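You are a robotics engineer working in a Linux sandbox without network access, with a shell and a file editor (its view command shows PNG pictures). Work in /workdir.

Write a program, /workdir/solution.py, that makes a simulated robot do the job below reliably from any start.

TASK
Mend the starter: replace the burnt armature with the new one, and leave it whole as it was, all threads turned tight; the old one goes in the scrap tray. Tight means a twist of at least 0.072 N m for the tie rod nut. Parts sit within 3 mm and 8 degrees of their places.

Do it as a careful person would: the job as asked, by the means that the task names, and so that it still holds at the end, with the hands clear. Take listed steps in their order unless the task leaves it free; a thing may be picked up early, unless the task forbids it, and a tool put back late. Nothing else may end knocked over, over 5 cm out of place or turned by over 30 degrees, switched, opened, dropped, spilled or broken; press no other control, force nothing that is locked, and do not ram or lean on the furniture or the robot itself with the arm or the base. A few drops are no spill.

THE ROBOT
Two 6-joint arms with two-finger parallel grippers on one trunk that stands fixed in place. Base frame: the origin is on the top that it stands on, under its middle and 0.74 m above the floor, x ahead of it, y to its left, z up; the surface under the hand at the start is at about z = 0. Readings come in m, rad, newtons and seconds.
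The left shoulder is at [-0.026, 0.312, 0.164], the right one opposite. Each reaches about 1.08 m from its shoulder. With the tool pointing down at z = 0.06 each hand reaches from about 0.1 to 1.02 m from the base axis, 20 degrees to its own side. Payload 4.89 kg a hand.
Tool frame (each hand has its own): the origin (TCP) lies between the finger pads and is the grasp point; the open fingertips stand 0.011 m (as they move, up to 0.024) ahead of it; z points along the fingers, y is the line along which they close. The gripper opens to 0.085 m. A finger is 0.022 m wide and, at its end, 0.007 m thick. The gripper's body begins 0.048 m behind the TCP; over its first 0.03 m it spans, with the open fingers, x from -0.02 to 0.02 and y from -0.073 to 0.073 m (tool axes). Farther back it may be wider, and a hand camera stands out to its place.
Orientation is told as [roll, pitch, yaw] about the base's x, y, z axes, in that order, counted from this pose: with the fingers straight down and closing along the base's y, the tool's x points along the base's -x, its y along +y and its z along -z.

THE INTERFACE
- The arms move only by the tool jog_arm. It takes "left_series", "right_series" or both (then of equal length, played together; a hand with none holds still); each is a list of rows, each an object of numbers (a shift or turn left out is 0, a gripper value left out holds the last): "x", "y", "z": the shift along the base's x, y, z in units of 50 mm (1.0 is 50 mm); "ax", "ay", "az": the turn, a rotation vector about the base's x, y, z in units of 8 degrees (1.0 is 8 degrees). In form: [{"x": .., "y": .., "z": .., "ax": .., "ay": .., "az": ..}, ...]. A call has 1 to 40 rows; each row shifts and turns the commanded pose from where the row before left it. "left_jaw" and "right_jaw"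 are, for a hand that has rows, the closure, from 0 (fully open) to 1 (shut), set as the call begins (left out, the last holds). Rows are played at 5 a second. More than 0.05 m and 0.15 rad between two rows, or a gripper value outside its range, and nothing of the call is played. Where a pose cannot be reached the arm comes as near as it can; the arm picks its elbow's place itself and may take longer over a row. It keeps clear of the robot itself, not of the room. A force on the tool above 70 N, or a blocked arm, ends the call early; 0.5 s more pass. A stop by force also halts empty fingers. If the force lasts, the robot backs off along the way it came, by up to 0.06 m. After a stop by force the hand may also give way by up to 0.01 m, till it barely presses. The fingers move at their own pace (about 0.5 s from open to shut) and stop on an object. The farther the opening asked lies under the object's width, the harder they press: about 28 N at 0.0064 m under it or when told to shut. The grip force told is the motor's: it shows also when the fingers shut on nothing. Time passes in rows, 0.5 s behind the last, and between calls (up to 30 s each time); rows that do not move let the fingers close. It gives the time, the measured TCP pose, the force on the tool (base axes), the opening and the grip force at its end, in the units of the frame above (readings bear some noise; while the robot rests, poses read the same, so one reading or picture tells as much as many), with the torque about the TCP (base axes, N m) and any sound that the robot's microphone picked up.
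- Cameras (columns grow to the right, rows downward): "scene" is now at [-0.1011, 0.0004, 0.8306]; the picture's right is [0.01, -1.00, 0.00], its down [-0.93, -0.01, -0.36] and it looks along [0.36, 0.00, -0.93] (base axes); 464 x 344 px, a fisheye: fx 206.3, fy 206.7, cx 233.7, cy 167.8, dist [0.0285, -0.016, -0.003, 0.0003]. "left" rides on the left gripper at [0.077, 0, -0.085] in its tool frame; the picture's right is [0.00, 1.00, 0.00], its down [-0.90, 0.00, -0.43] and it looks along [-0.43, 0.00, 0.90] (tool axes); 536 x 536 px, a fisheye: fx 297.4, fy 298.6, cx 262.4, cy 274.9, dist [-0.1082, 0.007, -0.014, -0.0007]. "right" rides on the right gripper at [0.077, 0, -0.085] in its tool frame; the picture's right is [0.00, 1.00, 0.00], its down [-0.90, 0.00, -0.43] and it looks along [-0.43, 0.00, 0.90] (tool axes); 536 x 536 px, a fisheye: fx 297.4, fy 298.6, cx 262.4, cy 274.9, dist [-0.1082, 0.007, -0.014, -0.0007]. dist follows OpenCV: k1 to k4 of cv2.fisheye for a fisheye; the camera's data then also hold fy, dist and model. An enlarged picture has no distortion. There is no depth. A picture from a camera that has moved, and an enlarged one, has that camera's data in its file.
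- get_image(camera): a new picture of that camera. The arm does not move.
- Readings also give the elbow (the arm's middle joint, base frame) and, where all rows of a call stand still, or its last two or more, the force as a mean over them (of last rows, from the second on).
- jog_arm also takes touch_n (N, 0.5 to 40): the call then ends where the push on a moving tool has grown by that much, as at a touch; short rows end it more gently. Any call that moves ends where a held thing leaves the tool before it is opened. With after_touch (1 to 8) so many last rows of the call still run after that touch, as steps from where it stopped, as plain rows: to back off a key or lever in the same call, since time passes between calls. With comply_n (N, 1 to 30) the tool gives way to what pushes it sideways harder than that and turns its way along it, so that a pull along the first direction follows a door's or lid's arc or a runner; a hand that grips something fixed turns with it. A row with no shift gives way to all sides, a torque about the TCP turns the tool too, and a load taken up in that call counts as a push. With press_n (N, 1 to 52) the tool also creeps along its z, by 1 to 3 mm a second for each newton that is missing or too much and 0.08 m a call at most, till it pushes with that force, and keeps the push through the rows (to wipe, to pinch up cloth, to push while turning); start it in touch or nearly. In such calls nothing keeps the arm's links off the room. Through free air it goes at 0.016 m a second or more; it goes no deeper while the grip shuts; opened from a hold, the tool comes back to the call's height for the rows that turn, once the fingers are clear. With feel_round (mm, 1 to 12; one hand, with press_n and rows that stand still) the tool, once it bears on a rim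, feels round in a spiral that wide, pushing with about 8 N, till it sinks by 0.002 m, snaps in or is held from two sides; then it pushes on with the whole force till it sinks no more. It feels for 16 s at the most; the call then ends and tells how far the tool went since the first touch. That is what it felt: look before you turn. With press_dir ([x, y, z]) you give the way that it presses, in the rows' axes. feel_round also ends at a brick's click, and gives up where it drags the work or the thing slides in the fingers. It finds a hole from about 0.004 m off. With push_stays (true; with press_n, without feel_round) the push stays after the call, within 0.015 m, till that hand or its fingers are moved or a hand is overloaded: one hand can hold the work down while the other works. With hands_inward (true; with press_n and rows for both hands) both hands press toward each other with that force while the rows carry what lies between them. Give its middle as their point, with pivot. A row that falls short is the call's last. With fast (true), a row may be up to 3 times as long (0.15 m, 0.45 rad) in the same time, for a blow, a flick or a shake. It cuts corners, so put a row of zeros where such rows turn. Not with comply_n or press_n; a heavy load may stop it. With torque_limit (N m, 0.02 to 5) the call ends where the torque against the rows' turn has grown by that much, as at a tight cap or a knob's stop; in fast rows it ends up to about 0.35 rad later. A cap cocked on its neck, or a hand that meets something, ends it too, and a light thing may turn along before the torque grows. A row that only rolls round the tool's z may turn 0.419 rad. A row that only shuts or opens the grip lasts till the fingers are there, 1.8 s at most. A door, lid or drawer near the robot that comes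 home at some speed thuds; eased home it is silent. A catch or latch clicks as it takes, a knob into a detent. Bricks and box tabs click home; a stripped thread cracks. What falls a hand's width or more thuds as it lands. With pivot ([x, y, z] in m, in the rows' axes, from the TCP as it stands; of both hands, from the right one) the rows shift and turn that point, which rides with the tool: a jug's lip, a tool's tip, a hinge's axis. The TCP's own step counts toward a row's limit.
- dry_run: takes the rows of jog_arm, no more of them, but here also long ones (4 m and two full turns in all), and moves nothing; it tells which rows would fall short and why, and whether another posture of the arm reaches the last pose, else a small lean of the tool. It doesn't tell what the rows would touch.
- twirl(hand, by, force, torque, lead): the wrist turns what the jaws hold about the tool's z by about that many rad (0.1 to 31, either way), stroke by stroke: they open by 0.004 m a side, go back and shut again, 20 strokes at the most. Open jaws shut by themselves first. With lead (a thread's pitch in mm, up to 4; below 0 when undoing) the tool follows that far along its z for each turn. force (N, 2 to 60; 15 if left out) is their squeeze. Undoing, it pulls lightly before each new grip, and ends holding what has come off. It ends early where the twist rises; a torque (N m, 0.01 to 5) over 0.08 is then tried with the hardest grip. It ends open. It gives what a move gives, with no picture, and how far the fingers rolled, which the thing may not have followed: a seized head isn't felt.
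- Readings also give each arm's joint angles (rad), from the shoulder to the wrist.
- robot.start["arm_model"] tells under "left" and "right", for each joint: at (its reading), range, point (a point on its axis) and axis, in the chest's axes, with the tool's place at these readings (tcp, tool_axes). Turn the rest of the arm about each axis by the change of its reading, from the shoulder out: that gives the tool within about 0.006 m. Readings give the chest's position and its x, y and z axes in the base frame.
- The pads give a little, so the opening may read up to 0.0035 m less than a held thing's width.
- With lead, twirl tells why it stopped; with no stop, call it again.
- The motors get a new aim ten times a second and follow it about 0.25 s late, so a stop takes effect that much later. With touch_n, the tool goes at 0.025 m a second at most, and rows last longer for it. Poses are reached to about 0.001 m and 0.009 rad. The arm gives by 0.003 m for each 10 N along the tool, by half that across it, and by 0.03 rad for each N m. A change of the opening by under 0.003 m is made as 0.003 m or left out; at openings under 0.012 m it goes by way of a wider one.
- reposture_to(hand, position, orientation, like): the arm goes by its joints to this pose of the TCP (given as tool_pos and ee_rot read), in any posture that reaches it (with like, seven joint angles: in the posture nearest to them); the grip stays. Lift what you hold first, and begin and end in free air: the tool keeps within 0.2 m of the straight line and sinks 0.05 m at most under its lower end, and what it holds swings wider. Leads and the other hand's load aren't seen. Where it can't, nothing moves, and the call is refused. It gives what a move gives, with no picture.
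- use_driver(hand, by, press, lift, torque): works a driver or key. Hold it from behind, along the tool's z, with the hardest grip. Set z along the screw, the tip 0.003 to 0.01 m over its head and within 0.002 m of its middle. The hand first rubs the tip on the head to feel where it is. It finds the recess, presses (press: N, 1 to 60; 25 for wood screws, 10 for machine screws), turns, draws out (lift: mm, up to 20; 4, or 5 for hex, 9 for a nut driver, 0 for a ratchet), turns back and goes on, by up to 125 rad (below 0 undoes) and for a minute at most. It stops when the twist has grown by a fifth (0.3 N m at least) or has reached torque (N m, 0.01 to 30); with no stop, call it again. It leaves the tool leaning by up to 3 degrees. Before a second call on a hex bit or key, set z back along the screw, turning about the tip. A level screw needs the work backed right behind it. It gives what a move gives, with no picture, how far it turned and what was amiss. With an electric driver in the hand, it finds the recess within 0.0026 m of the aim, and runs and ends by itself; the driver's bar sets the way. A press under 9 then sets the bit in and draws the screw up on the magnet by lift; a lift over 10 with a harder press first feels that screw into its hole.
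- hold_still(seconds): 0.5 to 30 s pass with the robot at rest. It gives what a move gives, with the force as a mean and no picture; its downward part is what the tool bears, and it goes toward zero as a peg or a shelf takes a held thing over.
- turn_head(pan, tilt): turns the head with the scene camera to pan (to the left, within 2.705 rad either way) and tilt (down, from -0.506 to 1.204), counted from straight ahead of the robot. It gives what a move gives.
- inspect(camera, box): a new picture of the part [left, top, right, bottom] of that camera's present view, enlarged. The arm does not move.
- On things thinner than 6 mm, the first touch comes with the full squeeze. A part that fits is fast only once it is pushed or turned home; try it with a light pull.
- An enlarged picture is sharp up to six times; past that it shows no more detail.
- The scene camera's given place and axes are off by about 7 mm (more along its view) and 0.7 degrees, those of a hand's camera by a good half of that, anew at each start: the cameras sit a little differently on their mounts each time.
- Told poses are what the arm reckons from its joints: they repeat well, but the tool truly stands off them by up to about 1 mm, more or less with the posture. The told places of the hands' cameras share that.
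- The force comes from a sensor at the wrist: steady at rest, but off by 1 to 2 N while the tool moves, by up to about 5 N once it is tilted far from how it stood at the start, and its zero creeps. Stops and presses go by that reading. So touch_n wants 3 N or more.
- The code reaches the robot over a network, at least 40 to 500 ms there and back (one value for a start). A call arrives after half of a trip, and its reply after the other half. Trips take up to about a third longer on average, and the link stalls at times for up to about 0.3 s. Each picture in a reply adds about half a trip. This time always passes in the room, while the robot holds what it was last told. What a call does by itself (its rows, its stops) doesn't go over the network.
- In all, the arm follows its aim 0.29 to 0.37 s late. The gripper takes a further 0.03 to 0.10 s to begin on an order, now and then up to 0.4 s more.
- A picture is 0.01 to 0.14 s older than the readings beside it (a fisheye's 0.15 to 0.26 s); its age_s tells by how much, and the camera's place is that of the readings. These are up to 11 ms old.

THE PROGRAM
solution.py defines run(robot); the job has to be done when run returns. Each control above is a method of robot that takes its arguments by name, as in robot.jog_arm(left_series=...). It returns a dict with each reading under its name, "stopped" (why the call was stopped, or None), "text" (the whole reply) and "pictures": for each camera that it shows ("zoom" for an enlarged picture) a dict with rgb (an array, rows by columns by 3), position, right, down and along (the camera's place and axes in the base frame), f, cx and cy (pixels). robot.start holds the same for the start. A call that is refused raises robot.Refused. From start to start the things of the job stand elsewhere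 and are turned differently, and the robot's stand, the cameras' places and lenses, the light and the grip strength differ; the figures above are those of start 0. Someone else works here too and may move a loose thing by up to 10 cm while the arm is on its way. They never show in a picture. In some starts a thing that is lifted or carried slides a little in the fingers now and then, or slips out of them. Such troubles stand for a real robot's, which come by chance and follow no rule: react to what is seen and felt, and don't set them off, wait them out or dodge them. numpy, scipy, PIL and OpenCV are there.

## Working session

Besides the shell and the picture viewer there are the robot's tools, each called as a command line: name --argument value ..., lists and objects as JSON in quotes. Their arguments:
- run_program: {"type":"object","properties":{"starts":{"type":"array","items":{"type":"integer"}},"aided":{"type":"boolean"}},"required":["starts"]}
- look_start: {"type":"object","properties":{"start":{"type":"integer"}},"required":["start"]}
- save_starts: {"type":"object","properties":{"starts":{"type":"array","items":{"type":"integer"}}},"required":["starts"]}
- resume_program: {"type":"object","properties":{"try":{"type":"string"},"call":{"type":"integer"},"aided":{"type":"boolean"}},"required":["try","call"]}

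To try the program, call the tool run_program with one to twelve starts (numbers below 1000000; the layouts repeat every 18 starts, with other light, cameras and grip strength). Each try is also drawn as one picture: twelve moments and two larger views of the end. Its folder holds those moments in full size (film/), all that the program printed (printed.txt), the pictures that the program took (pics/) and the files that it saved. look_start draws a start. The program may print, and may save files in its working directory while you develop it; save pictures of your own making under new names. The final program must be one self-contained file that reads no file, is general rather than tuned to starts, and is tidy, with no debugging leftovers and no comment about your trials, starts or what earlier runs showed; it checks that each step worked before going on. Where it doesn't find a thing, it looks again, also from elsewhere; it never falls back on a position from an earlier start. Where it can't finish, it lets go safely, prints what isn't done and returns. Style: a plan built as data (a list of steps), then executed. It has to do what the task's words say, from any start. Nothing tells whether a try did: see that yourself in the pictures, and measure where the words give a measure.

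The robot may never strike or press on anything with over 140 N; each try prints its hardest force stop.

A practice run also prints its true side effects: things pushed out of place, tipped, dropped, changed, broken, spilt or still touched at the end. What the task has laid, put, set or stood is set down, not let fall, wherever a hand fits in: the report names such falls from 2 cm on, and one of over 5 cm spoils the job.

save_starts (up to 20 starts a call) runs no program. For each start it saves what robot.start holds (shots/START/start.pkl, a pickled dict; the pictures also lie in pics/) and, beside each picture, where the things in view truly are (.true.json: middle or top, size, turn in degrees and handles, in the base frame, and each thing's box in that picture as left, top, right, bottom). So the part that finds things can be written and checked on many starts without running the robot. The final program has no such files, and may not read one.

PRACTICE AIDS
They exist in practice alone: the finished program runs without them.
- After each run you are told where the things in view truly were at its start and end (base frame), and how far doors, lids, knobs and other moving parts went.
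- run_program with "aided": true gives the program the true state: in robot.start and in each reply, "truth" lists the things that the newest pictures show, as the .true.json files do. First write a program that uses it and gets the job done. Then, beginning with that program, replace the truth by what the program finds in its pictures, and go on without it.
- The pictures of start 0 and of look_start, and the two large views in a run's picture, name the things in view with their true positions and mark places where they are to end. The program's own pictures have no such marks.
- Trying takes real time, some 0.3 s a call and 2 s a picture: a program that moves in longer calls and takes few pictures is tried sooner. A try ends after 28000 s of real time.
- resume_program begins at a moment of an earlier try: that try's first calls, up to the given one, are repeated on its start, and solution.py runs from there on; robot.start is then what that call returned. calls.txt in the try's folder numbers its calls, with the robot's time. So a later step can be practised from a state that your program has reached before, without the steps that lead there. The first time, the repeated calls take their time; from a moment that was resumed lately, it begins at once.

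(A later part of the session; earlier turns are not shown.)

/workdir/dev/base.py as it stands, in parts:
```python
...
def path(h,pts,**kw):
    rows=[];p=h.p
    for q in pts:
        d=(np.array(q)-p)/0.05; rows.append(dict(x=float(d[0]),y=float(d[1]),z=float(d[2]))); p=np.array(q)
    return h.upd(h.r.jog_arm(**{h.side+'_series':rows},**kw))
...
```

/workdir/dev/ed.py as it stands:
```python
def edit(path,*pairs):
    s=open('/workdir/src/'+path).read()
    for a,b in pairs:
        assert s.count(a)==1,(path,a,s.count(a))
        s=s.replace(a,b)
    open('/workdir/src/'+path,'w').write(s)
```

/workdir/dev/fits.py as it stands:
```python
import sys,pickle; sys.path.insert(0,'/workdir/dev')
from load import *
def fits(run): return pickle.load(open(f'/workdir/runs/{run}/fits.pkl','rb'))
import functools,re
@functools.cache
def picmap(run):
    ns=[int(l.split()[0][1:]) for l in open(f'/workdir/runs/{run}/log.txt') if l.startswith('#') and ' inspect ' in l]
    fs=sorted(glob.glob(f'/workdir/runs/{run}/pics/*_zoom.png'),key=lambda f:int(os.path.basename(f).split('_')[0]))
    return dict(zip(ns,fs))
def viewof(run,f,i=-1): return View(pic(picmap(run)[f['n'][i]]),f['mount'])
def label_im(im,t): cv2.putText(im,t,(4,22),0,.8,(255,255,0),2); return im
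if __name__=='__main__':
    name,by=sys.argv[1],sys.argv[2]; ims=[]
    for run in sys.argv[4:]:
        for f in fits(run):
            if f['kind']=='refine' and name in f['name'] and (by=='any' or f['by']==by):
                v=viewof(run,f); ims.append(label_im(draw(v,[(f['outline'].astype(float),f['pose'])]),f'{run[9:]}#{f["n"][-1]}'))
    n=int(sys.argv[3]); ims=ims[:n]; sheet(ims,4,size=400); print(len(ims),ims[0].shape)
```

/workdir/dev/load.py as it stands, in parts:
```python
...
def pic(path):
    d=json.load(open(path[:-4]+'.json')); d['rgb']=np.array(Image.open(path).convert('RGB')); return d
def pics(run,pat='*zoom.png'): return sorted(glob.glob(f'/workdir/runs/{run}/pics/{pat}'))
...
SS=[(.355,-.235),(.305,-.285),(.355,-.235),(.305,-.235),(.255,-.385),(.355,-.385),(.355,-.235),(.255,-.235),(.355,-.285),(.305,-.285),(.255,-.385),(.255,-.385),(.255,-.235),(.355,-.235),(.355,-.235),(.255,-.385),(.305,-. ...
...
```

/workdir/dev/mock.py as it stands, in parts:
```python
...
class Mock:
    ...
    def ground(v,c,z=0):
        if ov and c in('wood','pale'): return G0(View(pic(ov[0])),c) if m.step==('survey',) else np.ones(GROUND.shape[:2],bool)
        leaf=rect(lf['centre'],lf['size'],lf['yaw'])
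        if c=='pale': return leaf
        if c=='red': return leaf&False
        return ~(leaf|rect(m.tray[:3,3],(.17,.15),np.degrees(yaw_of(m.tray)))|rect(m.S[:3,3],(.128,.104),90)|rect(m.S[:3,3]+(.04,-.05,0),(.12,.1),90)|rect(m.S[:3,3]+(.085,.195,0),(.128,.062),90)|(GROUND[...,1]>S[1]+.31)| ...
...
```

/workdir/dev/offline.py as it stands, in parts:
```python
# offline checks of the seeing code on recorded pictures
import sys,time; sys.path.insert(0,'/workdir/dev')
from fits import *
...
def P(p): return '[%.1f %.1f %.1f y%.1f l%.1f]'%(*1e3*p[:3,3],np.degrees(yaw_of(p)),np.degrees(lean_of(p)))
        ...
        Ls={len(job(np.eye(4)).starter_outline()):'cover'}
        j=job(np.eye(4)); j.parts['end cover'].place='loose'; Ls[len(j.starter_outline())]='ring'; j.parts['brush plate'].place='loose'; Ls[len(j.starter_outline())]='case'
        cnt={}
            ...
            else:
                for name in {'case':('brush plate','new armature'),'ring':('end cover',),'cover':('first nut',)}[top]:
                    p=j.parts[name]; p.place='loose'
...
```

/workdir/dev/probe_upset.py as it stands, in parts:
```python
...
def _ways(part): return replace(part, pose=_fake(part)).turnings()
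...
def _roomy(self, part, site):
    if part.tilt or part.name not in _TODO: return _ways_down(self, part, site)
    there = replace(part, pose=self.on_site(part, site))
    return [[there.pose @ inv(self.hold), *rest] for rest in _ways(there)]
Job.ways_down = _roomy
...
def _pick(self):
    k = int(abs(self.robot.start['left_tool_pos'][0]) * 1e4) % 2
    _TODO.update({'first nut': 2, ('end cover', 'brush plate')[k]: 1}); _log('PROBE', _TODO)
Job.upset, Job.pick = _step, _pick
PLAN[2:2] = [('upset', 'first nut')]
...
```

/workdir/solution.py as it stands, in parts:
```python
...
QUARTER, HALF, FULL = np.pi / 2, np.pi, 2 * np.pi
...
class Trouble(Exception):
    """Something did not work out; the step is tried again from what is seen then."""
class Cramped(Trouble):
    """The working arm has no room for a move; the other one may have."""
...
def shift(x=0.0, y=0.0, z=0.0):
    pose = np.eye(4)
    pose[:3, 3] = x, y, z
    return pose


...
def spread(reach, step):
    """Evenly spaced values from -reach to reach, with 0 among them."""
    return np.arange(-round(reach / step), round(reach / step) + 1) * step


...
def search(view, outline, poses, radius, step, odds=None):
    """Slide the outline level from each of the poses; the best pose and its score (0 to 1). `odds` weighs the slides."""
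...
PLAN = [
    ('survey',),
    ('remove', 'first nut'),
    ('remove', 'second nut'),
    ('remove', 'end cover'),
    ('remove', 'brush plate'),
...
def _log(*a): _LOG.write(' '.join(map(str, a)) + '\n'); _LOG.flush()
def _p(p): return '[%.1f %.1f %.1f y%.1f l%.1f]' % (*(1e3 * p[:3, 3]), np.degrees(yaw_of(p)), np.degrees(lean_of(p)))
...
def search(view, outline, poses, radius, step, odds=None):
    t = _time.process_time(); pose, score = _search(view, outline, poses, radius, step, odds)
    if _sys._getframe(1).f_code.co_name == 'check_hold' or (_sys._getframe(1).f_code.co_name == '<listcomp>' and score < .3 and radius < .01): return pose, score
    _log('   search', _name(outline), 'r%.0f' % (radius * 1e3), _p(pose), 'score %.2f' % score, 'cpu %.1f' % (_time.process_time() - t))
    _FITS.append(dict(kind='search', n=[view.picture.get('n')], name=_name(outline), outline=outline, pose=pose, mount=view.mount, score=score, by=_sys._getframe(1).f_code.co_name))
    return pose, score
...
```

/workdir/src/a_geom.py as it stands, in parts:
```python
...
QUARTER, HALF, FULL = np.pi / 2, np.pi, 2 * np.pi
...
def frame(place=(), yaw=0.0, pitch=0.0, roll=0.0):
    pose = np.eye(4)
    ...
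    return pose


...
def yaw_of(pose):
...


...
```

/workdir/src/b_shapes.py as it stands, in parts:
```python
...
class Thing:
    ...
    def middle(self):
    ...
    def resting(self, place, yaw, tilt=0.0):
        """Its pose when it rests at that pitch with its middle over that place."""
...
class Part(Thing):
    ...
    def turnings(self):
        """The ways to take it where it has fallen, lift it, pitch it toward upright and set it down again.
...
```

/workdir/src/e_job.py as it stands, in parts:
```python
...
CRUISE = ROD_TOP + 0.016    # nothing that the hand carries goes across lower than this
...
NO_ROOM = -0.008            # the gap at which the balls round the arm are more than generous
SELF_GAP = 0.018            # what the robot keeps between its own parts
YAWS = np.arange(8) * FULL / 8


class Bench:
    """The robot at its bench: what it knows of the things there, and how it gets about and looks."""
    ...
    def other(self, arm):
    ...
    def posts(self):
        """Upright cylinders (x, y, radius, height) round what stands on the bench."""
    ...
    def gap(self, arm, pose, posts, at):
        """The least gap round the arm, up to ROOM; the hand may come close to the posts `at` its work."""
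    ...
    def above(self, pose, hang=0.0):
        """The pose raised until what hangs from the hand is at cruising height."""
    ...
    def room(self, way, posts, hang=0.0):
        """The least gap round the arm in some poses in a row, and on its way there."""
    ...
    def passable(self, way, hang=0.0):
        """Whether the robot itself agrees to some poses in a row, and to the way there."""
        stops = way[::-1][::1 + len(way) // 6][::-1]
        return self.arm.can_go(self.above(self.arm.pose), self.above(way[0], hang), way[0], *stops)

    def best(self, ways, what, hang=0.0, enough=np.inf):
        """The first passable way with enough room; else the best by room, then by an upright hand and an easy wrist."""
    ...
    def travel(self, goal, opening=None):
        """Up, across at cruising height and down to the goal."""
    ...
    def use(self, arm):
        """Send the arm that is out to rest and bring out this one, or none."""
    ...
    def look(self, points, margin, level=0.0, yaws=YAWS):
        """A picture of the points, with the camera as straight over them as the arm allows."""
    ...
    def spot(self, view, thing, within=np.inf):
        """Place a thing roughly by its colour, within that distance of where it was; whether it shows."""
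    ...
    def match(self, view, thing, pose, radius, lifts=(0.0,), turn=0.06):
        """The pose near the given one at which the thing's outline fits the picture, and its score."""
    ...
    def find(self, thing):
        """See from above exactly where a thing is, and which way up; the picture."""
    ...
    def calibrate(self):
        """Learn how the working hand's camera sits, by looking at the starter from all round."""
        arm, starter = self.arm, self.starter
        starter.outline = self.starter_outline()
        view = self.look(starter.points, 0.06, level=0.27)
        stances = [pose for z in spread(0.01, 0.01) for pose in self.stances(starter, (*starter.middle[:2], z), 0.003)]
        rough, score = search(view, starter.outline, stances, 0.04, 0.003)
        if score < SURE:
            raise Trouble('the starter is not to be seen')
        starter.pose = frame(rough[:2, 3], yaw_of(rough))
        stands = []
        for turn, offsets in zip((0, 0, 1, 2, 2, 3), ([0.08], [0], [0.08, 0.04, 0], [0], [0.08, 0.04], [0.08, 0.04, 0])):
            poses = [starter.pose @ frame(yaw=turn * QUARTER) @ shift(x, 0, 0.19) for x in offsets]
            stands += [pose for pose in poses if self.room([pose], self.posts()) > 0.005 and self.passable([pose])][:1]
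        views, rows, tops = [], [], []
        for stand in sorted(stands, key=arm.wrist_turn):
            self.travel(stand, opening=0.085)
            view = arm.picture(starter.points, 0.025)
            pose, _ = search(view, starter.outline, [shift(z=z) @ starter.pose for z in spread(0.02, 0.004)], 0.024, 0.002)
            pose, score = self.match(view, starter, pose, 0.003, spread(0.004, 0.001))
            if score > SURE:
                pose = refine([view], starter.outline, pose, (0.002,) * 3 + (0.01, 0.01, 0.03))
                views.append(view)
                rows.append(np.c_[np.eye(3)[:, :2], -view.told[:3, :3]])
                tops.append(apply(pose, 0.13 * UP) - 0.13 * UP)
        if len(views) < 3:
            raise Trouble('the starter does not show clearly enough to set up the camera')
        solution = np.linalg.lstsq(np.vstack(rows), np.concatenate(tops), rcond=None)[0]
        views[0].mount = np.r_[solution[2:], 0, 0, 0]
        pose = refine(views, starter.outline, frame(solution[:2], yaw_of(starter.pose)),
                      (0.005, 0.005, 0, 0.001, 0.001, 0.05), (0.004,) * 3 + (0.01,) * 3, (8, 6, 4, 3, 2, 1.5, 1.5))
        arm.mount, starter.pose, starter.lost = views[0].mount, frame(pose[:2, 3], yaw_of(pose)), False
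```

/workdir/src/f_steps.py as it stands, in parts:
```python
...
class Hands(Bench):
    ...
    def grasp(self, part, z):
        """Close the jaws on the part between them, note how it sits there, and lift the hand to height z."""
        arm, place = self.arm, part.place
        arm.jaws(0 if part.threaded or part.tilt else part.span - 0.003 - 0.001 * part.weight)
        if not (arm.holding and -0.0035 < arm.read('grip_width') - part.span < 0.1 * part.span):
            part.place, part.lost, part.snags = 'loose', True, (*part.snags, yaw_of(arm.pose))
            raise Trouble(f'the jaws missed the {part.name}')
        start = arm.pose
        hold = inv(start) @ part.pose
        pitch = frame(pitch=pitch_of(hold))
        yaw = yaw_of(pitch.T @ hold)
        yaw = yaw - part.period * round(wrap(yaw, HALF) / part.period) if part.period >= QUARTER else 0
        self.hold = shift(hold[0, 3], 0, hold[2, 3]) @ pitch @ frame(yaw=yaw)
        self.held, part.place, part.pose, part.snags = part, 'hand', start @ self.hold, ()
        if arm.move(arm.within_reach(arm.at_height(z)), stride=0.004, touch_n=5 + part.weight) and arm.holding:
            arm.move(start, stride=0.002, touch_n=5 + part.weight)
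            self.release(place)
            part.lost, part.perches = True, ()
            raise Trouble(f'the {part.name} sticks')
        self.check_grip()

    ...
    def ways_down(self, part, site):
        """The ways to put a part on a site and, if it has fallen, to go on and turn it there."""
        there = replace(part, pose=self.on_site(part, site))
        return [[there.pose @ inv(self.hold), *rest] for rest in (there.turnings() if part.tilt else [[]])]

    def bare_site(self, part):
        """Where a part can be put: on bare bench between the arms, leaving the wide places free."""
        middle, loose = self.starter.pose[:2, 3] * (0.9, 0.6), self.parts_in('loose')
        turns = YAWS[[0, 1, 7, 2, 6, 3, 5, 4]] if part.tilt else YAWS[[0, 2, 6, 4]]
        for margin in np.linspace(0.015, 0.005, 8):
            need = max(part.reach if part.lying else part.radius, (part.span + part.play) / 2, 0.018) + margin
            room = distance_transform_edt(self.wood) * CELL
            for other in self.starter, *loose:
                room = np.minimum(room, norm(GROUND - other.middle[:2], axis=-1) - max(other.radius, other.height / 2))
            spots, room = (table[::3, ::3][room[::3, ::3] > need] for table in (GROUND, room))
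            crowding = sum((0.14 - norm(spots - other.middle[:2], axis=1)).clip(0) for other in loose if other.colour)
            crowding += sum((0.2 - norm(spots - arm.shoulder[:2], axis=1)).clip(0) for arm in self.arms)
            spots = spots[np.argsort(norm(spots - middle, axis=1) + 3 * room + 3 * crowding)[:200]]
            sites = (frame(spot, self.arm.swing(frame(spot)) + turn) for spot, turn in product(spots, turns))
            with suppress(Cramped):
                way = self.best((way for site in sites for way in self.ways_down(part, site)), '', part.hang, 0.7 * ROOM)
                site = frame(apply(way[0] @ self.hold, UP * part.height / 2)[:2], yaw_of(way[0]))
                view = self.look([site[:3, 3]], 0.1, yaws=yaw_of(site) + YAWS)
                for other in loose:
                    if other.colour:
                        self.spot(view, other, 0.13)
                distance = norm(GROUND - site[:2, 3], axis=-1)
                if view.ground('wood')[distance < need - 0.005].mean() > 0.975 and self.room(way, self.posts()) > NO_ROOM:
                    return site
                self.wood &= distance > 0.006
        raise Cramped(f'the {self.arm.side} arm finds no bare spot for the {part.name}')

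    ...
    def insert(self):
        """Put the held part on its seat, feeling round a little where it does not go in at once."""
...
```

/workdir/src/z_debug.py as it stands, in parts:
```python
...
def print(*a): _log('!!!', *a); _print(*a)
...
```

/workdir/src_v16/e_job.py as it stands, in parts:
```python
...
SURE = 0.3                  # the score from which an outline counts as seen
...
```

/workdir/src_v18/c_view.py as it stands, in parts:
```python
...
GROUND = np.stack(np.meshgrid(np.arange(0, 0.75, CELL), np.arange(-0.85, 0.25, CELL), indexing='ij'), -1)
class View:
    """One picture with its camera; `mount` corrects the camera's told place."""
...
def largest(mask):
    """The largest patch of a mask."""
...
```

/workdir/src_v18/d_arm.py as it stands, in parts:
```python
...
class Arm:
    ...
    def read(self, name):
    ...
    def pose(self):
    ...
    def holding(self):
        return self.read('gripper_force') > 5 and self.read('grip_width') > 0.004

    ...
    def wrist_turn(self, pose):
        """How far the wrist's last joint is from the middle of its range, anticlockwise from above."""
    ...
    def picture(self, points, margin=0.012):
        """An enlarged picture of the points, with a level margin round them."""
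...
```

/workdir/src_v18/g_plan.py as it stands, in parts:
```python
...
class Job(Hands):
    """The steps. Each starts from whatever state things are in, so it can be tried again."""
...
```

```bash
cd /workdir; cat > dev/state.py <<'E'
# rebuilds the job's knowledge from a run's log up to a pattern
import sys,re; sys.path.insert(0,'/workdir/dev')
sys.argv,args=sys.argv[:1]+['none'],sys.argv[1:]
from offline import *
def state(run,pat,nth=0):
    k=int(run.split('start')[1])%18; j=Job(mock.Mock(k)); LOG=open(f'/workdir/runs/{run}/log.txt').read()
    upto=LOG[:[m.start() for m in re.finditer(pat,LOG)][nth]]; n=int(re.findall(r'\n#(\d+)',upto)[-1])
    view=View(pic(pics(run)[0])); j.starter.pose=frame(SS[k],QUARTER); j.spot(view,j.parts['new armature'])
    j.wood=largest(view.ground('wood')); j.wall=GROUND[j.wood][:,1].min()
    pale=view.ground('pale')&np.all(GROUND>(j.starter.pose[0,3],j.wall+0.04),-1); patches,_=label(pale); pale&=np.bincount(patches.ravel())[patches]>300
    j.leaflets=np.array([GROUND[c.argmax(),i] for i,c in enumerate(pale.T) if c.any() and i%3==0]).reshape(-1,2)
    for f in fits(run):
        if f['kind']=='refine' and f['n'][-1]<=n+1:
            if f['name'] in j.parts: p=j.parts[f['name']]; p.pose=f['pose']; p.place='loose' if p.middle[2]<.06 else 'starter'
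            if f['name']=='scrap tray': j.tray.pose=f['pose']
            hand=f['hand']
    side=re.findall(r'camera=(left|right)',upto)[-1]; a=j.arm=j.arms[side=='right']; a.reading=dict(a.reading)
    a.reading[side+'_tool_pos']=hand[:3,3]; a.reading[side+'_ee_rot']=Rotation.from_matrix(hand[:3,:3]).as_euler('xyz')
    return j
E
cat > /tmp/t.py <<'E'
import sys; sys.path.insert(0,'/workdir/dev')
from state import *
for run,name in (('019_start13','end cover'),('019_start10','first nut'),('019_start10','brush plate'),('019_start3','brush plate')):
    j=state(run,'PROBE trouble the left arm has no room to take the '+name); p=j.parts[name]; print(run,name,P(p.pose))
    q=replace(p,pose=p.resting((*p.middle[:2],p.level),yaw_of(p.pose),HALF)); posts=j.posts()
    for w in q.turnings():
        g=[j.gap(j.arm,x,posts,q.middle) for x in w]
        if min(g)>-.03: print('  ',P(w[0]),np.round(g,3),'top %.3f room %.3f'%(j.gap(j.arm,j.above(w[0],p.hang),posts,q.middle),j.room(w,posts,p.hang)))
E
python3 /tmp/t.py; grep -B12 "PROBE trouble the left arm has no" runs/019_start{13,10,3}/log.txt | grep DRY | cut -c1-200; grep -v "search\|hold_still" runs/019_start13/log.txt | grep -B9 -A4 "fit: the brush plate has left" | cut -c1-170
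```

```text
019_start13 end cover [191.8 -116.4 0.0 y117.6 l0.0]
019_start10 first nut [253.2 -130.4 0.0 y-57.4 l0.0]
   [266.3 -129.8 25.5 y2.6 l45.0] [0.02 0.02 0.02 0.02] top 0.020 room 0.020
   [240.2 -130.9 25.5 y2.6 l45.0] [0.02 0.02 0.02 0.02] top 0.020 room 0.020
   [237.2 -131.1 22.0 y-177.4 l60.0] [0.02 0.02 0.02 0.02] top 0.020 room 0.020
   [238.1 -131.0 23.4 y-177.4 l55.0] [0.02 0.02 0.02 0.02] top 0.020 room 0.020
   [240.2 -130.9 25.5 y-177.4 l45.0] [0.02 0.02 0.02 0.02] top 0.020 room 0.020
   [263.8 -129.9 26.8 y-177.4 l35.0] [0.02 0.02 0.02 0.02] top 0.020 room 0.020
   [266.3 -129.8 25.5 y-177.4 l45.0] [0.02 0.02 0.02 0.02] top 0.020 room 0.020
019_start10 brush plate [85.3 -166.1 0.0 y15.3 l0.0]
   [100.7 -161.9 22.0 y15.3 l60.0] [-0.01  0.02  0.01  0.01] top 0.020 room -0.011
   [69.8 -170.3 22.0 y-164.7 l60.0] [0.02 0.01 0.02 0.01] top 0.020 room 0.000
019_start3 brush plate [216.5 37.5 0.0 y40.9 l0.0]
   [204.4 27.0 22.0 y-139.1 l60.0] [0.   0.   0.02 0.02] top 0.020 room 0.003
runs/019_start10/log.txt-   DRY choose left hand would fall short: row 15, 16, 17, 18, 19, 20, 21 (row 15: the arm would meet the robot's body; short by 0.054 m and 0.05
runs/019_start10/log.txt-   DRY choose left hand would fall short: row 20, 21, 22, 23, 24 (row 20: the arm would meet the robot's body; short by 0.02 m and 0.0 rad; anot
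runs/019_start10/log.txt-   DRY choose left hand would fall short: row 23 (row 23: the arm would meet the robot's body; short by 0.015 m and 0.0 rad; another posture of 
runs/019_start10/log.txt-   DRY choose left hand would fall short: row 37, 38 (row 37: the arm would meet the robot's body; short by 0.002 m and 0.122 rad; no clear post
runs/019_start10/log.txt-   DRY choose left hand would fall short: row 39 (row 39: the arm would meet the robot's body; short by 0.014 m and 0.0 rad; no clear posture re
runs/019_start10/log.txt-   DRY choose left hand would fall short: row 32 (row 32: the arm would meet the robot's body; short by 0.013 m and 0.0 rad; no clear posture re
runs/019_start10/log.txt-   DRY choose left hand would fall short: row 16 (row 16: the arm would meet the robot's body; short by 0.011 m and 0.0 rad; another posture of 
runs/019_start10/log.txt-   DRY choose left hand would fall short: row 15, 16, 17, 18, 19, 20, 21 (row 15: the arm would meet the robot's body; short by 0.054 m and 0.05
runs/019_start10/log.txt-   DRY choose left hand would fall short: row 20, 21, 22, 23, 24 (row 20: the arm would meet the robot's body; short by 0.02 m and 0.0 rad; anot
runs/019_start10/log.txt-   DRY choose left hand would fall short: row 23 (row 23: the arm would meet the robot's body; short by 0.015 m and 0.0 rad; another posture of 
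runs/019_start10/log.txt-   DRY choose left hand would fall short: row 37, 38 (row 37: the arm would meet the robot's body; short by 0.002 m and 0.122 rad; no clear post
runs/019_start10/log.txt-   DRY choose left hand would fall short: row 39 (row 39: the arm would meet the robot's body; short by 0.014 m and 0.0 rad; no clear posture re
runs/019_start10/log.txt-   DRY choose left hand would fall short: row 9, 10, 11, 12, 13, 14, 15, 16, 19, 20 (row 9: the arm would meet the other arm; short by 0.005 m a
runs/019_start10/log.txt-   DRY choose left hand would fall short: row 9, 10, 11, 12, 13, 14, 15, 16, 19, 20 (row 9: the arm would meet the other arm; short by 0.005 m a
runs/019_start10/log.txt-   DRY choose left hand would fall short: row 9, 10, 11, 12, 13, 14, 15, 16, 19, 20 (row 9: the arm would meet the other arm; short by 0.005 m a
runs/019_start3/log.txt-   DRY choose left hand would fall short: row 20 (row 20: the arm would meet the robot's body; short by 0.009 m and 0.0 rad; another posture of 
runs/019_start3/log.txt-   DRY choose left hand would fall short: row 20 (row 20: the arm would meet the robot's body; short by 0.009 m and 0.0 rad; another posture of 
runs/019_start3/log.txt-   DRY choose left hand would fall short: row 20 (row 20: the arm would meet the robot's body; short by 0.009 m and 0.0 rad; another posture of 
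   TRUE brush plate [0.355, -0.236] y-89.0 l3 z0.151
#409 t1010 descend<insert<fit jog_arm series=10,ouch_n=5.0 [355.4 -239.7 145.2 y-89.1 l11.2] F[0.0, 1.2, -1.3] Mz0.01 w0.0556 g5.2
   TRUE brush plate [0.355, -0.236] y-89.0 l3 z0.114
#410 t1016 lower<insert<fit jog_arm series=40,ouch_n=5.0 [355.6 -239.6 122.2 y-89.1 l11.2] F[-0.4, 1.2, -0.4] Mz0.0 w0.0556 g5.8 STOP stopped in row 26 (left hand): the f
   TRUE brush plate [0.355, -0.235] y-89.0 l0 z0.093
#411 t1018 insert<fit jog_arm series=6 [355.3 -239.9 145.1 y-89.1 l11.2] F[-0.3, 0.9, -2.5] Mz-0.02 w0.0556 g5.8
   TRUE brush plate [0.355, -0.235] y-89.0 l0 z0.116
#413 t0 picture<check_hold<_check_hold<insert inspect camera=left,box=[162, 214, 368, 420]
   TRUE brush plate [0.355, -0.236] y-89.0 l0 z0.116
!!! fit: the brush plate has left the jaws
#415 t1023 recover jog_arm series=4 [355.2 -240.0 182.2 y-89.1 l11.1] F[-0.8, 1.5, -2.3] Mz-0.03 w0.0556 g5.6
   TRUE brush plate [0.355, -0.236] y-89.0 l0 z0.153
#418 t1026 travel<look<bare_site jog_arm series=6 [349.7 -169.3 186.7 y-52.1 l0.4] F[0.4, 1.2, -1.0] Mz0.01 w0.0556 g5.0
   TRUE brush plate [0.35, -0.169] y-52.0 l11 z0.151
#420 t0 picture<look<bare_site<set_aside inspect camera=left,box=[156, 42, 365, 251]
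#421 t1029 travel<descend<put_down jog_arm series=3 [303.2 -109.5 182.8 y-52.1 l11.1] F[-0.2, 0.9, -1.3] Mz0.04 w0.0556 g5.8
   TRUE brush plate [0.3, -0.106] y-52.0 l0 z0.153
   TRUE brush plate [0.301, -0.106] y-52.0 l0 z0.153
#423 t0 picture<check_hold<_check_hold<descend inspect camera=left,box=[161, 214, 367, 420]
!!! fit: the brush plate has left the jaws
#425 t1033 recover jog_arm series=1 [303.4 -109.8 182.7 y-52.1 l11.2] F[0.2, 0.9, -1.3] Mz0.05 w0.0556 g5.6
#428 t1035 travel<look<bare_site jog_arm series=3 [348.7 -169.3 186.3 y-52.1 l0.3] F[-0.4, 1.7, -1.0] Mz0.01 w0.0556 g5.3
   TRUE brush plate [0.349, -0.169] y-52.0 l11 z0.151
#430 t0 picture<look<bare_site<set_aside inspect camera=left,box=[158, 43, 367, 252]
```

```bash
cd /workdir; cat > dev/scores.py <<'E'
# the close-look scores of nuts, in order
import sys,re
for run in sys.argv[1:]:
    L=open(f'/workdir/runs/{run}/log.txt').read().split('\n'); out=[]; best=0; kind=''; n=0
    for l in L:
        if l.startswith('#'): best={}; kind=l.split()[2]; n=l.split()[0]
        m=re.match(r'   search \w+ nut r\d+ \[(\S+) (\S+) (\S+) y(\S+) l(\S+)\] score (\S+)',l)
        if m: best[m[5][:-2]]=max(best.get(m[5][:-2],0),float(m[6]))
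        m=re.match(r'   refine \w+ nut \[(\S+) (\S+) (\S+) y(\S+) l(\S+)\]',l)
        if m and float(m[3])<50 and (float(m[5])>1 or best.get('0',0)<.55): out.append('%s%s(%.0f %.0f l%s)%s'%(n,'s' if 'sight' in kind and 'examine' not in kind else '',float(m[1]),float(m[2]),m[5][:-2],'/'.join('%.2f'%best[k] for k in sorted(best,key=float)).replace('0.','.')))
    print(run,' '.join(out))
E
python3 dev/scores.py 019_start{2,7,13,16,3}
```

```text
019_start2 #139(346 -100 l90).46/.48 #147(347 -100 l90).43/.46 #163(460 -104 l90).30/.39 #179(347 -100 l90).45/.47 #187(334 -107 l90).34/.41 #192s(346 -99 l90).61 #650s(344 -99 l180).51/.81 #678(316 -182 l0).54/.29 #686(265 -252 l90).38/.49 #694(271 -254 l90).37/.46 #710(416 -97 l0).40/.37 #718(341 -168 l90).13/.33 #726(367 -140 l90).03/.03 #730(266 -252 l90).51 #734(265 -252 l90).47 #742(268 -253 l90).39/.47 #758(268 -253 l90).39/.48 #782(105 -383 l0).19/.27 #790(435 -411 l90).27/.42 #794(266 -252 l90).51 #799s(266 -252 l90).53 #820(315 -102 l90).40 #828(317 -103 l90).44/.48 #852(318 -103 l90).42/.49 #860(445 24 l90).13/.31 #876(317 -102 l90).46 #884(317 -102 l90).41/.50 #889s(317 -103 l90).55
019_start7 #132(301 -103 l90).43/.41 #148(315 -98 l0).40/.36 #156(293 -105 l0).44/.35 #164(310 -94 l90).19/.32 #172(214 -183 l0).52/.33 #185s(300 -104 l90).42 #1134s(302 -107 l180).60/.87 #1169(252 -59 l180).80 #1173(252 -59 l180).77 #1177(251 -59 l180).79 #1182s(252 -59 l180).76/.98 #1202(250 -64 l90).37/.55 #1206(251 -64 l90).60 #1211s(251 -65 l90).60
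019_start13 #131(234 -225 l90).35/.54 #137s(233 -226 l90).58 #683s(232 -227 l180).51/.93 #717(287 -130 l180).76 #721(288 -130 l180).85 #725(288 -130 l180).70 #730s(288 -130 l180).50/.79 #751(291 -134 l90).45/.46 #767(291 -133 l90).41/.48 #795(396 -150 l90).02/.03 #799(291 -134 l90).48 #807(292 -134 l90).46/.46 #831(444 -105 l90).29/.46 #839(292 -134 l90).42/.48 #852s(292 -134 l90).59
019_start16 #131(275 -171 l90).43/.55 #136s(276 -171 l90).53
019_start3 
```

```bash
cd /workdir; grep -v "search\|hold_still\|TRUE\|refine" runs/019_start13/log.txt | awk '/^#39[5-9] |^#40[0-8] /' | cut -c1-170; grep -ho "jaws<grasp.* w0.05[0-9]* g[0-9.]*" runs/01[789]*/log.txt | awk '{print $NF}' | tr -d g | sort -n | tr '\n' ' '
```

```text
#395 t0 picture<sight<take<fit inspect camera=left,box=[180, 216, 345, 381]
#397 t978 line_up<straddle<take jog_arm series=1 [231.8 -29.8 62.1 y38.3 l10.0] F[0.1, 1.9, 0.0] Mz0.07 w0.0768 g0.0
#398 t982 straddle<take<fit jog_arm series=12,ouch_n=5 [232.0 -29.7 26.3 y38.3 l10.0] F[0.2, 1.1, 0.3] Mz0.07 w0.0768 g0.1
#399 t982 line_up<straddle<take jog_arm series=1 [232.0 -29.7 26.4 y38.3 l10.0] F[0.2, 1.2, 0.3] Mz0.08 w0.0768 g0.1
#400 t989 jaws<grasp<take<fit jog_arm series=3,ft_jaw=0.388 [232.0 -29.7 26.4 y38.3 l10.0] F[0.0, 1.7, 0.5] Mz0.1 w0.0556 g5.4
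#401 t998 grasp<take<fit jog_arm series=39,ouch_n=6.0 [231.7 -29.2 181.9 y38.3 l10.0] F[0.4, 1.0, -1.3] Mz0.05 w0.0556 g5.5
#403 t1002 travel<insert<fit jog_arm series=18 [353.9 -237.9 182.2 y-90.3 l10.1] F[0.0, 2.0, -1.2] Mz-0.01 w0.0556 g5.2
#405 t0 picture<starter_has_moved<insert<fit inspect camera=left,box=[194, 152, 334, 292]
#407 t0 picture<check_hold<_check_hold<descend inspect camera=left,box=[162, 216, 369, 423]
#408 t1007 line_up<descend<insert jog_arm series=1 [355.2 -239.9 182.0 y-89.1 l11.2] F[-0.4, 1.7, -1.9] Mz-0.03 w0.0556 g5.1
0.1 2.3 2.4 2.5 2.5 2.6 2.9 3.1 3.2 5.4 5.5 5.6 6.3 6.4 16.3 16.5 16.6 16.8 16.9 17.0 17.3 17.3 17.4 17.4 17.5 17.5 17.6 17.6 17.6 17.7 17.8 17.8 17.8 17.8 17.8 17.8 17.9 17.9 17.9 17.9 17.9 18.0 18.0 18.2 18.3 18.3 18.4 18.5 18.5 18.7 18.7 18.7 18.8 18.8 18.9 19.0 19.1 19.1 19.2 19.2 19.2 19.3 19.4 19.4 19.5 19.6 19.6 19.7 19.8 19.8 19.8 19.9 19.9 19.9 19.9 19.9 20.0 20.0 20.0 20.0 20.0 20.1 20.1 20.2 20.4 20.4 20.4 20.7 20.8 20.8 20.9 21.0 21.1 21.1 30.4 30.5 31.4 
```

```bash
cd /workdir; for f in runs/01[6789]*/log.txt; do awk -v f=$f '/^=== STEP/{st=$3" "$4" "$5} /jaws<grasp/{g=substr($NF,2)+0; if(g<12) print substr(f,6,11), st, $1,$2,$5,$10,$(NF-1),$NF}' $f; done | cut -c1-130; echo; grep -h "jaws<grasp.* w0.055" runs/019_start{13,2}/log.txt | cut -c1-150
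```

```text
017_start13 fit ['brush plate'] #403 t1012 series=3,ft_jaw=0.388 l0.1] w0.0556 g5.6
017_start14 fit ['brush plate'] #339 t912 series=3,ft_jaw=0.388 l0.3] w0.0556 g6.3
018_start7/ upset1 ['brush plate'] #313 t747 series=3,ft_jaw=0.388 l64.9] w0.052 g0.1
018_start8/ remove ['brush plate'] #281 t779 series=3,ft_jaw=0.388 l0.4] w0.0556 g6.4
018_start8/ fit ['end cover'] #499 t1162 series=3,ft_jaw=0.365 l0.1] w0.0556 g3.1
018_start8/ fit ['end cover'] #535 t1213 series=3,ft_jaw=0.365 l0.0] w0.0556 g2.5
018_start8/ fit ['end cover'] #569 t1262 series=3,ft_jaw=0.365 l0.1] w0.0556 g2.4
018_start8/ fit ['end cover'] #600 t1307 series=3,ft_jaw=0.365 l0.3] w0.0556 g2.5
018_start8/ fit ['end cover'] #631 t1351 series=3,ft_jaw=0.365 l0.5] w0.0556 g2.3
018_start8/ fit ['end cover'] #661 t1394 series=3,ft_jaw=0.365 l0.3] w0.0556 g2.9
018_start8/ fit ['end cover'] #695 t1442 series=3,ft_jaw=0.365 l0.3] w0.0556 g2.6
018_start8/ fit ['end cover'] #725 t1485 series=3,ft_jaw=0.365 l0.4] w0.0556 g3.2
019_start10 fit ['brush plate'] #417 t900 series=3,ft_jaw=0.388 l0.2] w0.0557 g5.5
019_start13 fit ['brush plate'] #400 t989 series=3,ft_jaw=0.388 l10.0] w0.0556 g5.4

#281 t757 jaws<grasp<take<set_aside jog_arm series=3,ft_jaw=0.388 [355.1 -234.4 118.4 y-89.9 l0.3] F[-0.1, 1.3, 0.2] Mz0.03 w0.0556 g20.0
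#400 t989 jaws<grasp<take<fit jog_arm series=3,ft_jaw=0.388 [232.0 -29.7 26.4 y38.3 l10.0] F[0.0, 1.7, 0.5] Mz0.1 w0.0556 g5.4
#459 t1084 jaws<grasp<take<fit jog_arm series=3,ft_jaw=0.388 [303.1 -109.0 26.3 y-50.9 l10.1] F[0.6, 0.7, -0.1] Mz0.06 w0.0556 g19.9
#549 t1217 jaws<grasp<take<set_aside jog_arm series=3,ft_jaw=1.0 [86.2 -175.7 32.1 y-57.9 l0.1] F[0.6, 1.4, -0.5] Mz0.01 w0.0556 g20.4
#580 t1258 jaws<grasp<take<set_aside jog_arm series=3,ft_jaw=1.0 [85.0 -175.4 32.3 y-57.2 l0.2] F[0.6, 1.8, -0.2] Mz0.0 w0.0556 g20.7
#347 t894 jaws<grasp<take<set_aside jog_arm series=3,ft_jaw=0.388 [355.0 -233.8 118.0 y-90.1 l0.1] F[-1.0, 1.2, 0.7] Mz0.0 w0.0555 g17.9
#463 t1090 jaws<grasp<take<fit jog_arm series=3,ft_jaw=0.388 [265.3 -37.5 25.2 y-133.1 l0.2] F[-1.4, 1.5, 0.9] Mz-0.01 w0.0555 g18.3
#492 t1133 jaws<grasp<take<fit jog_arm series=3,ft_jaw=0.388 [262.8 -37.1 25.7 y-126.8 l0.2] F[-1.1, 1.4, 1.5] Mz0.0 w0.0555 g17.8
#546 t1196 jaws<grasp<take<set_aside jog_arm series=3,ft_jaw=1.0 [201.9 -116.1 32.4 y-145.8 l0.1] F[-1.1, 0.5, 3.1] Mz-0.02 w0.0555 g31.4
```

```bash
cd /workdir; cat > /tmp/e.py <<'E'
import sys; sys.path.insert(0,'/workdir/dev'); from ed import edit
edit('d_arm.py',("self.read('gripper_force') > 5","self.read('gripper_force') > 2"))
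edit('f_steps.py',("part.span - 0.003 - 0.001 * part.weight","part.span - 0.0045 - 0.001 * part.weight"),
("""        return [[there.pose @ inv(self.hold), *rest] for rest in (there.turnings() if part.tilt else [[]])]
""","""        down = there.pose @ inv(self.hold)
        return [[down, shift(z=CRUISE) @ way[0], *way] for way in there.turnings()] if part.tilt else [[down]]
"""),
("""                if view.ground('wood')[distance < need - 0.005].mean() > 0.975 and self.room(way, self.posts()) > NO_ROOM:
                    return site
                self.wood &= distance > 0.006
""","""                good = view.ground('wood')[distance < need - 0.005].mean() > 0.975
                good = good and self.room(way, self.posts()) > NO_ROOM
                if part.tilt or not good:       # no spot is tried twice for turning a part
                    self.wood &= distance > 0.006
                if good:
                    return site
"""))
edit('e_job.py',("len(way) // 6","len(way) // 7"),
("""        view = self.look(starter.points, 0.06, level=0.27)
        stances = [pose for z in spread(0.01, 0.01) for pose in self.stances(starter, (*starter.middle[:2], z), 0.003)]
        rough, score = search(view, starter.outline, stances, 0.04, 0.003)
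        if score < SURE:
            raise Trouble('the starter is not to be seen')
        starter.pose = frame(rough[:2, 3], yaw_of(rough))
        stands = []
        for turn, offsets in zip((0, 0, 1, 2, 2, 3), ([0.08], [0], [0.08, 0.04, 0], [0], [0.08, 0.04], [0.08, 0.04, 0])):
            poses = [starter.pose @ frame(yaw=turn * QUARTER) @ shift(x, 0, 0.19) for x in offsets]
            stands += [pose for pose in poses if self.room([pose], self.posts()) > 0.005 and self.passable([pose])][:1]
        views, rows, tops = [], [], []
        for stand in sorted(stands, key=arm.wrist_turn):
            self.travel(stand, opening=0.085)
            view = arm.picture(starter.points, 0.025)
            pose, _ = search(view, starter.outline, [shift(z=z) @ starter.pose for z in spread(0.02, 0.004)], 0.024, 0.002)
""","""        if starter.lost:
            view = self.look(starter.points, 0.06, level=0.27)
            stances = [shift(z=z) @ pose for z in spread(0.01, 0.01)
                       for pose in self.stances(starter, starter.middle[:2], 0.003)]
            rough, score = search(view, starter.outline, stances, 0.04, 0.003)
            if score < SURE:
                raise Trouble('the starter is not to be seen')
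            starter.pose = frame(rough[:2, 3], yaw_of(rough))
        stands = [[starter.pose @ frame(yaw=turn * QUARTER) @ shift(x, 0, 0.19) for x in offsets]
                  for turn, offsets in STANDS]
        views, rows, tops = [], [0.1 * np.eye(2, 5)], [0.1 * starter.pose[:2, 3]]
        for poses in sorted(stands, key=lambda poses: arm.wrist_turn(poses[0])):
            poses = [pose for pose in poses if self.room([pose], self.posts()) > 0.005 and self.passable([pose])]
            if not poses:
                continue
            self.travel(poses[0], opening=0.085)
            view = arm.picture(starter.points, 0.025)
            poses = [shift(z=z) @ starter.pose for z in spread(0.02, 0.004)]
            pose, _ = search(view, starter.outline, poses, 0.024, 0.002)
"""),
("""        if len(views) < 3:
            raise Trouble('the starter does not show clearly enough to set up the camera')
""","""        if len(views) < 2 + starter.lost:
            starter.lost = True
            raise Cramped(f'the {arm.side} camera has too few views of the starter')
"""),
("YAWS = np.arange(8) * FULL / 8\n","""YAWS = np.arange(8) * FULL / 8
# Where the hand stands over the starter to set up its camera: quarter turns, and offsets to choose from.
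STANDS = ((0, [0.08]), (0, [0]), (1, [0.08, 0.04, 0]), (2, [0]), (2, [0.08, 0.04]), (3, [0.08, 0.04, 0]))
"""))
E
python3 /tmp/e.py
python3 - <<'E'
s=open('/workdir/dev/probe_upset.py').read()
s=s.replace("return [[there.pose @ inv(self.hold), *rest] for rest in _ways(there)]","return [[there.pose @ inv(self.hold), shift(z=CRUISE) @ rest[0], *rest] for rest in _ways(there)]")
s=s.replace("_TODO.update({'first nut': 2, ('end cover', 'brush plate')[k]: 1})","_TODO.update({'brush plate': 1})")
s=s.replace("Job.upset, Job.pick = _step, _pick","""def _other(self):
    self.use(self.other(self.arm)); self.find(self.starter); _log('PROBE other', _p(self.starter.pose))
Job.upset, Job.pick, Job.swap = _step, _pick, _other
PLAN[-1:-1] = [('swap',)]""")
open('/workdir/dev/probe_upset.py','w').write(s)
E
bash build.sh; cat dev/probe_upset.py >> solution.py; python3 -m py_compile solution.py; rm -rf __pycache__
```

```text
1514 solution.py
```

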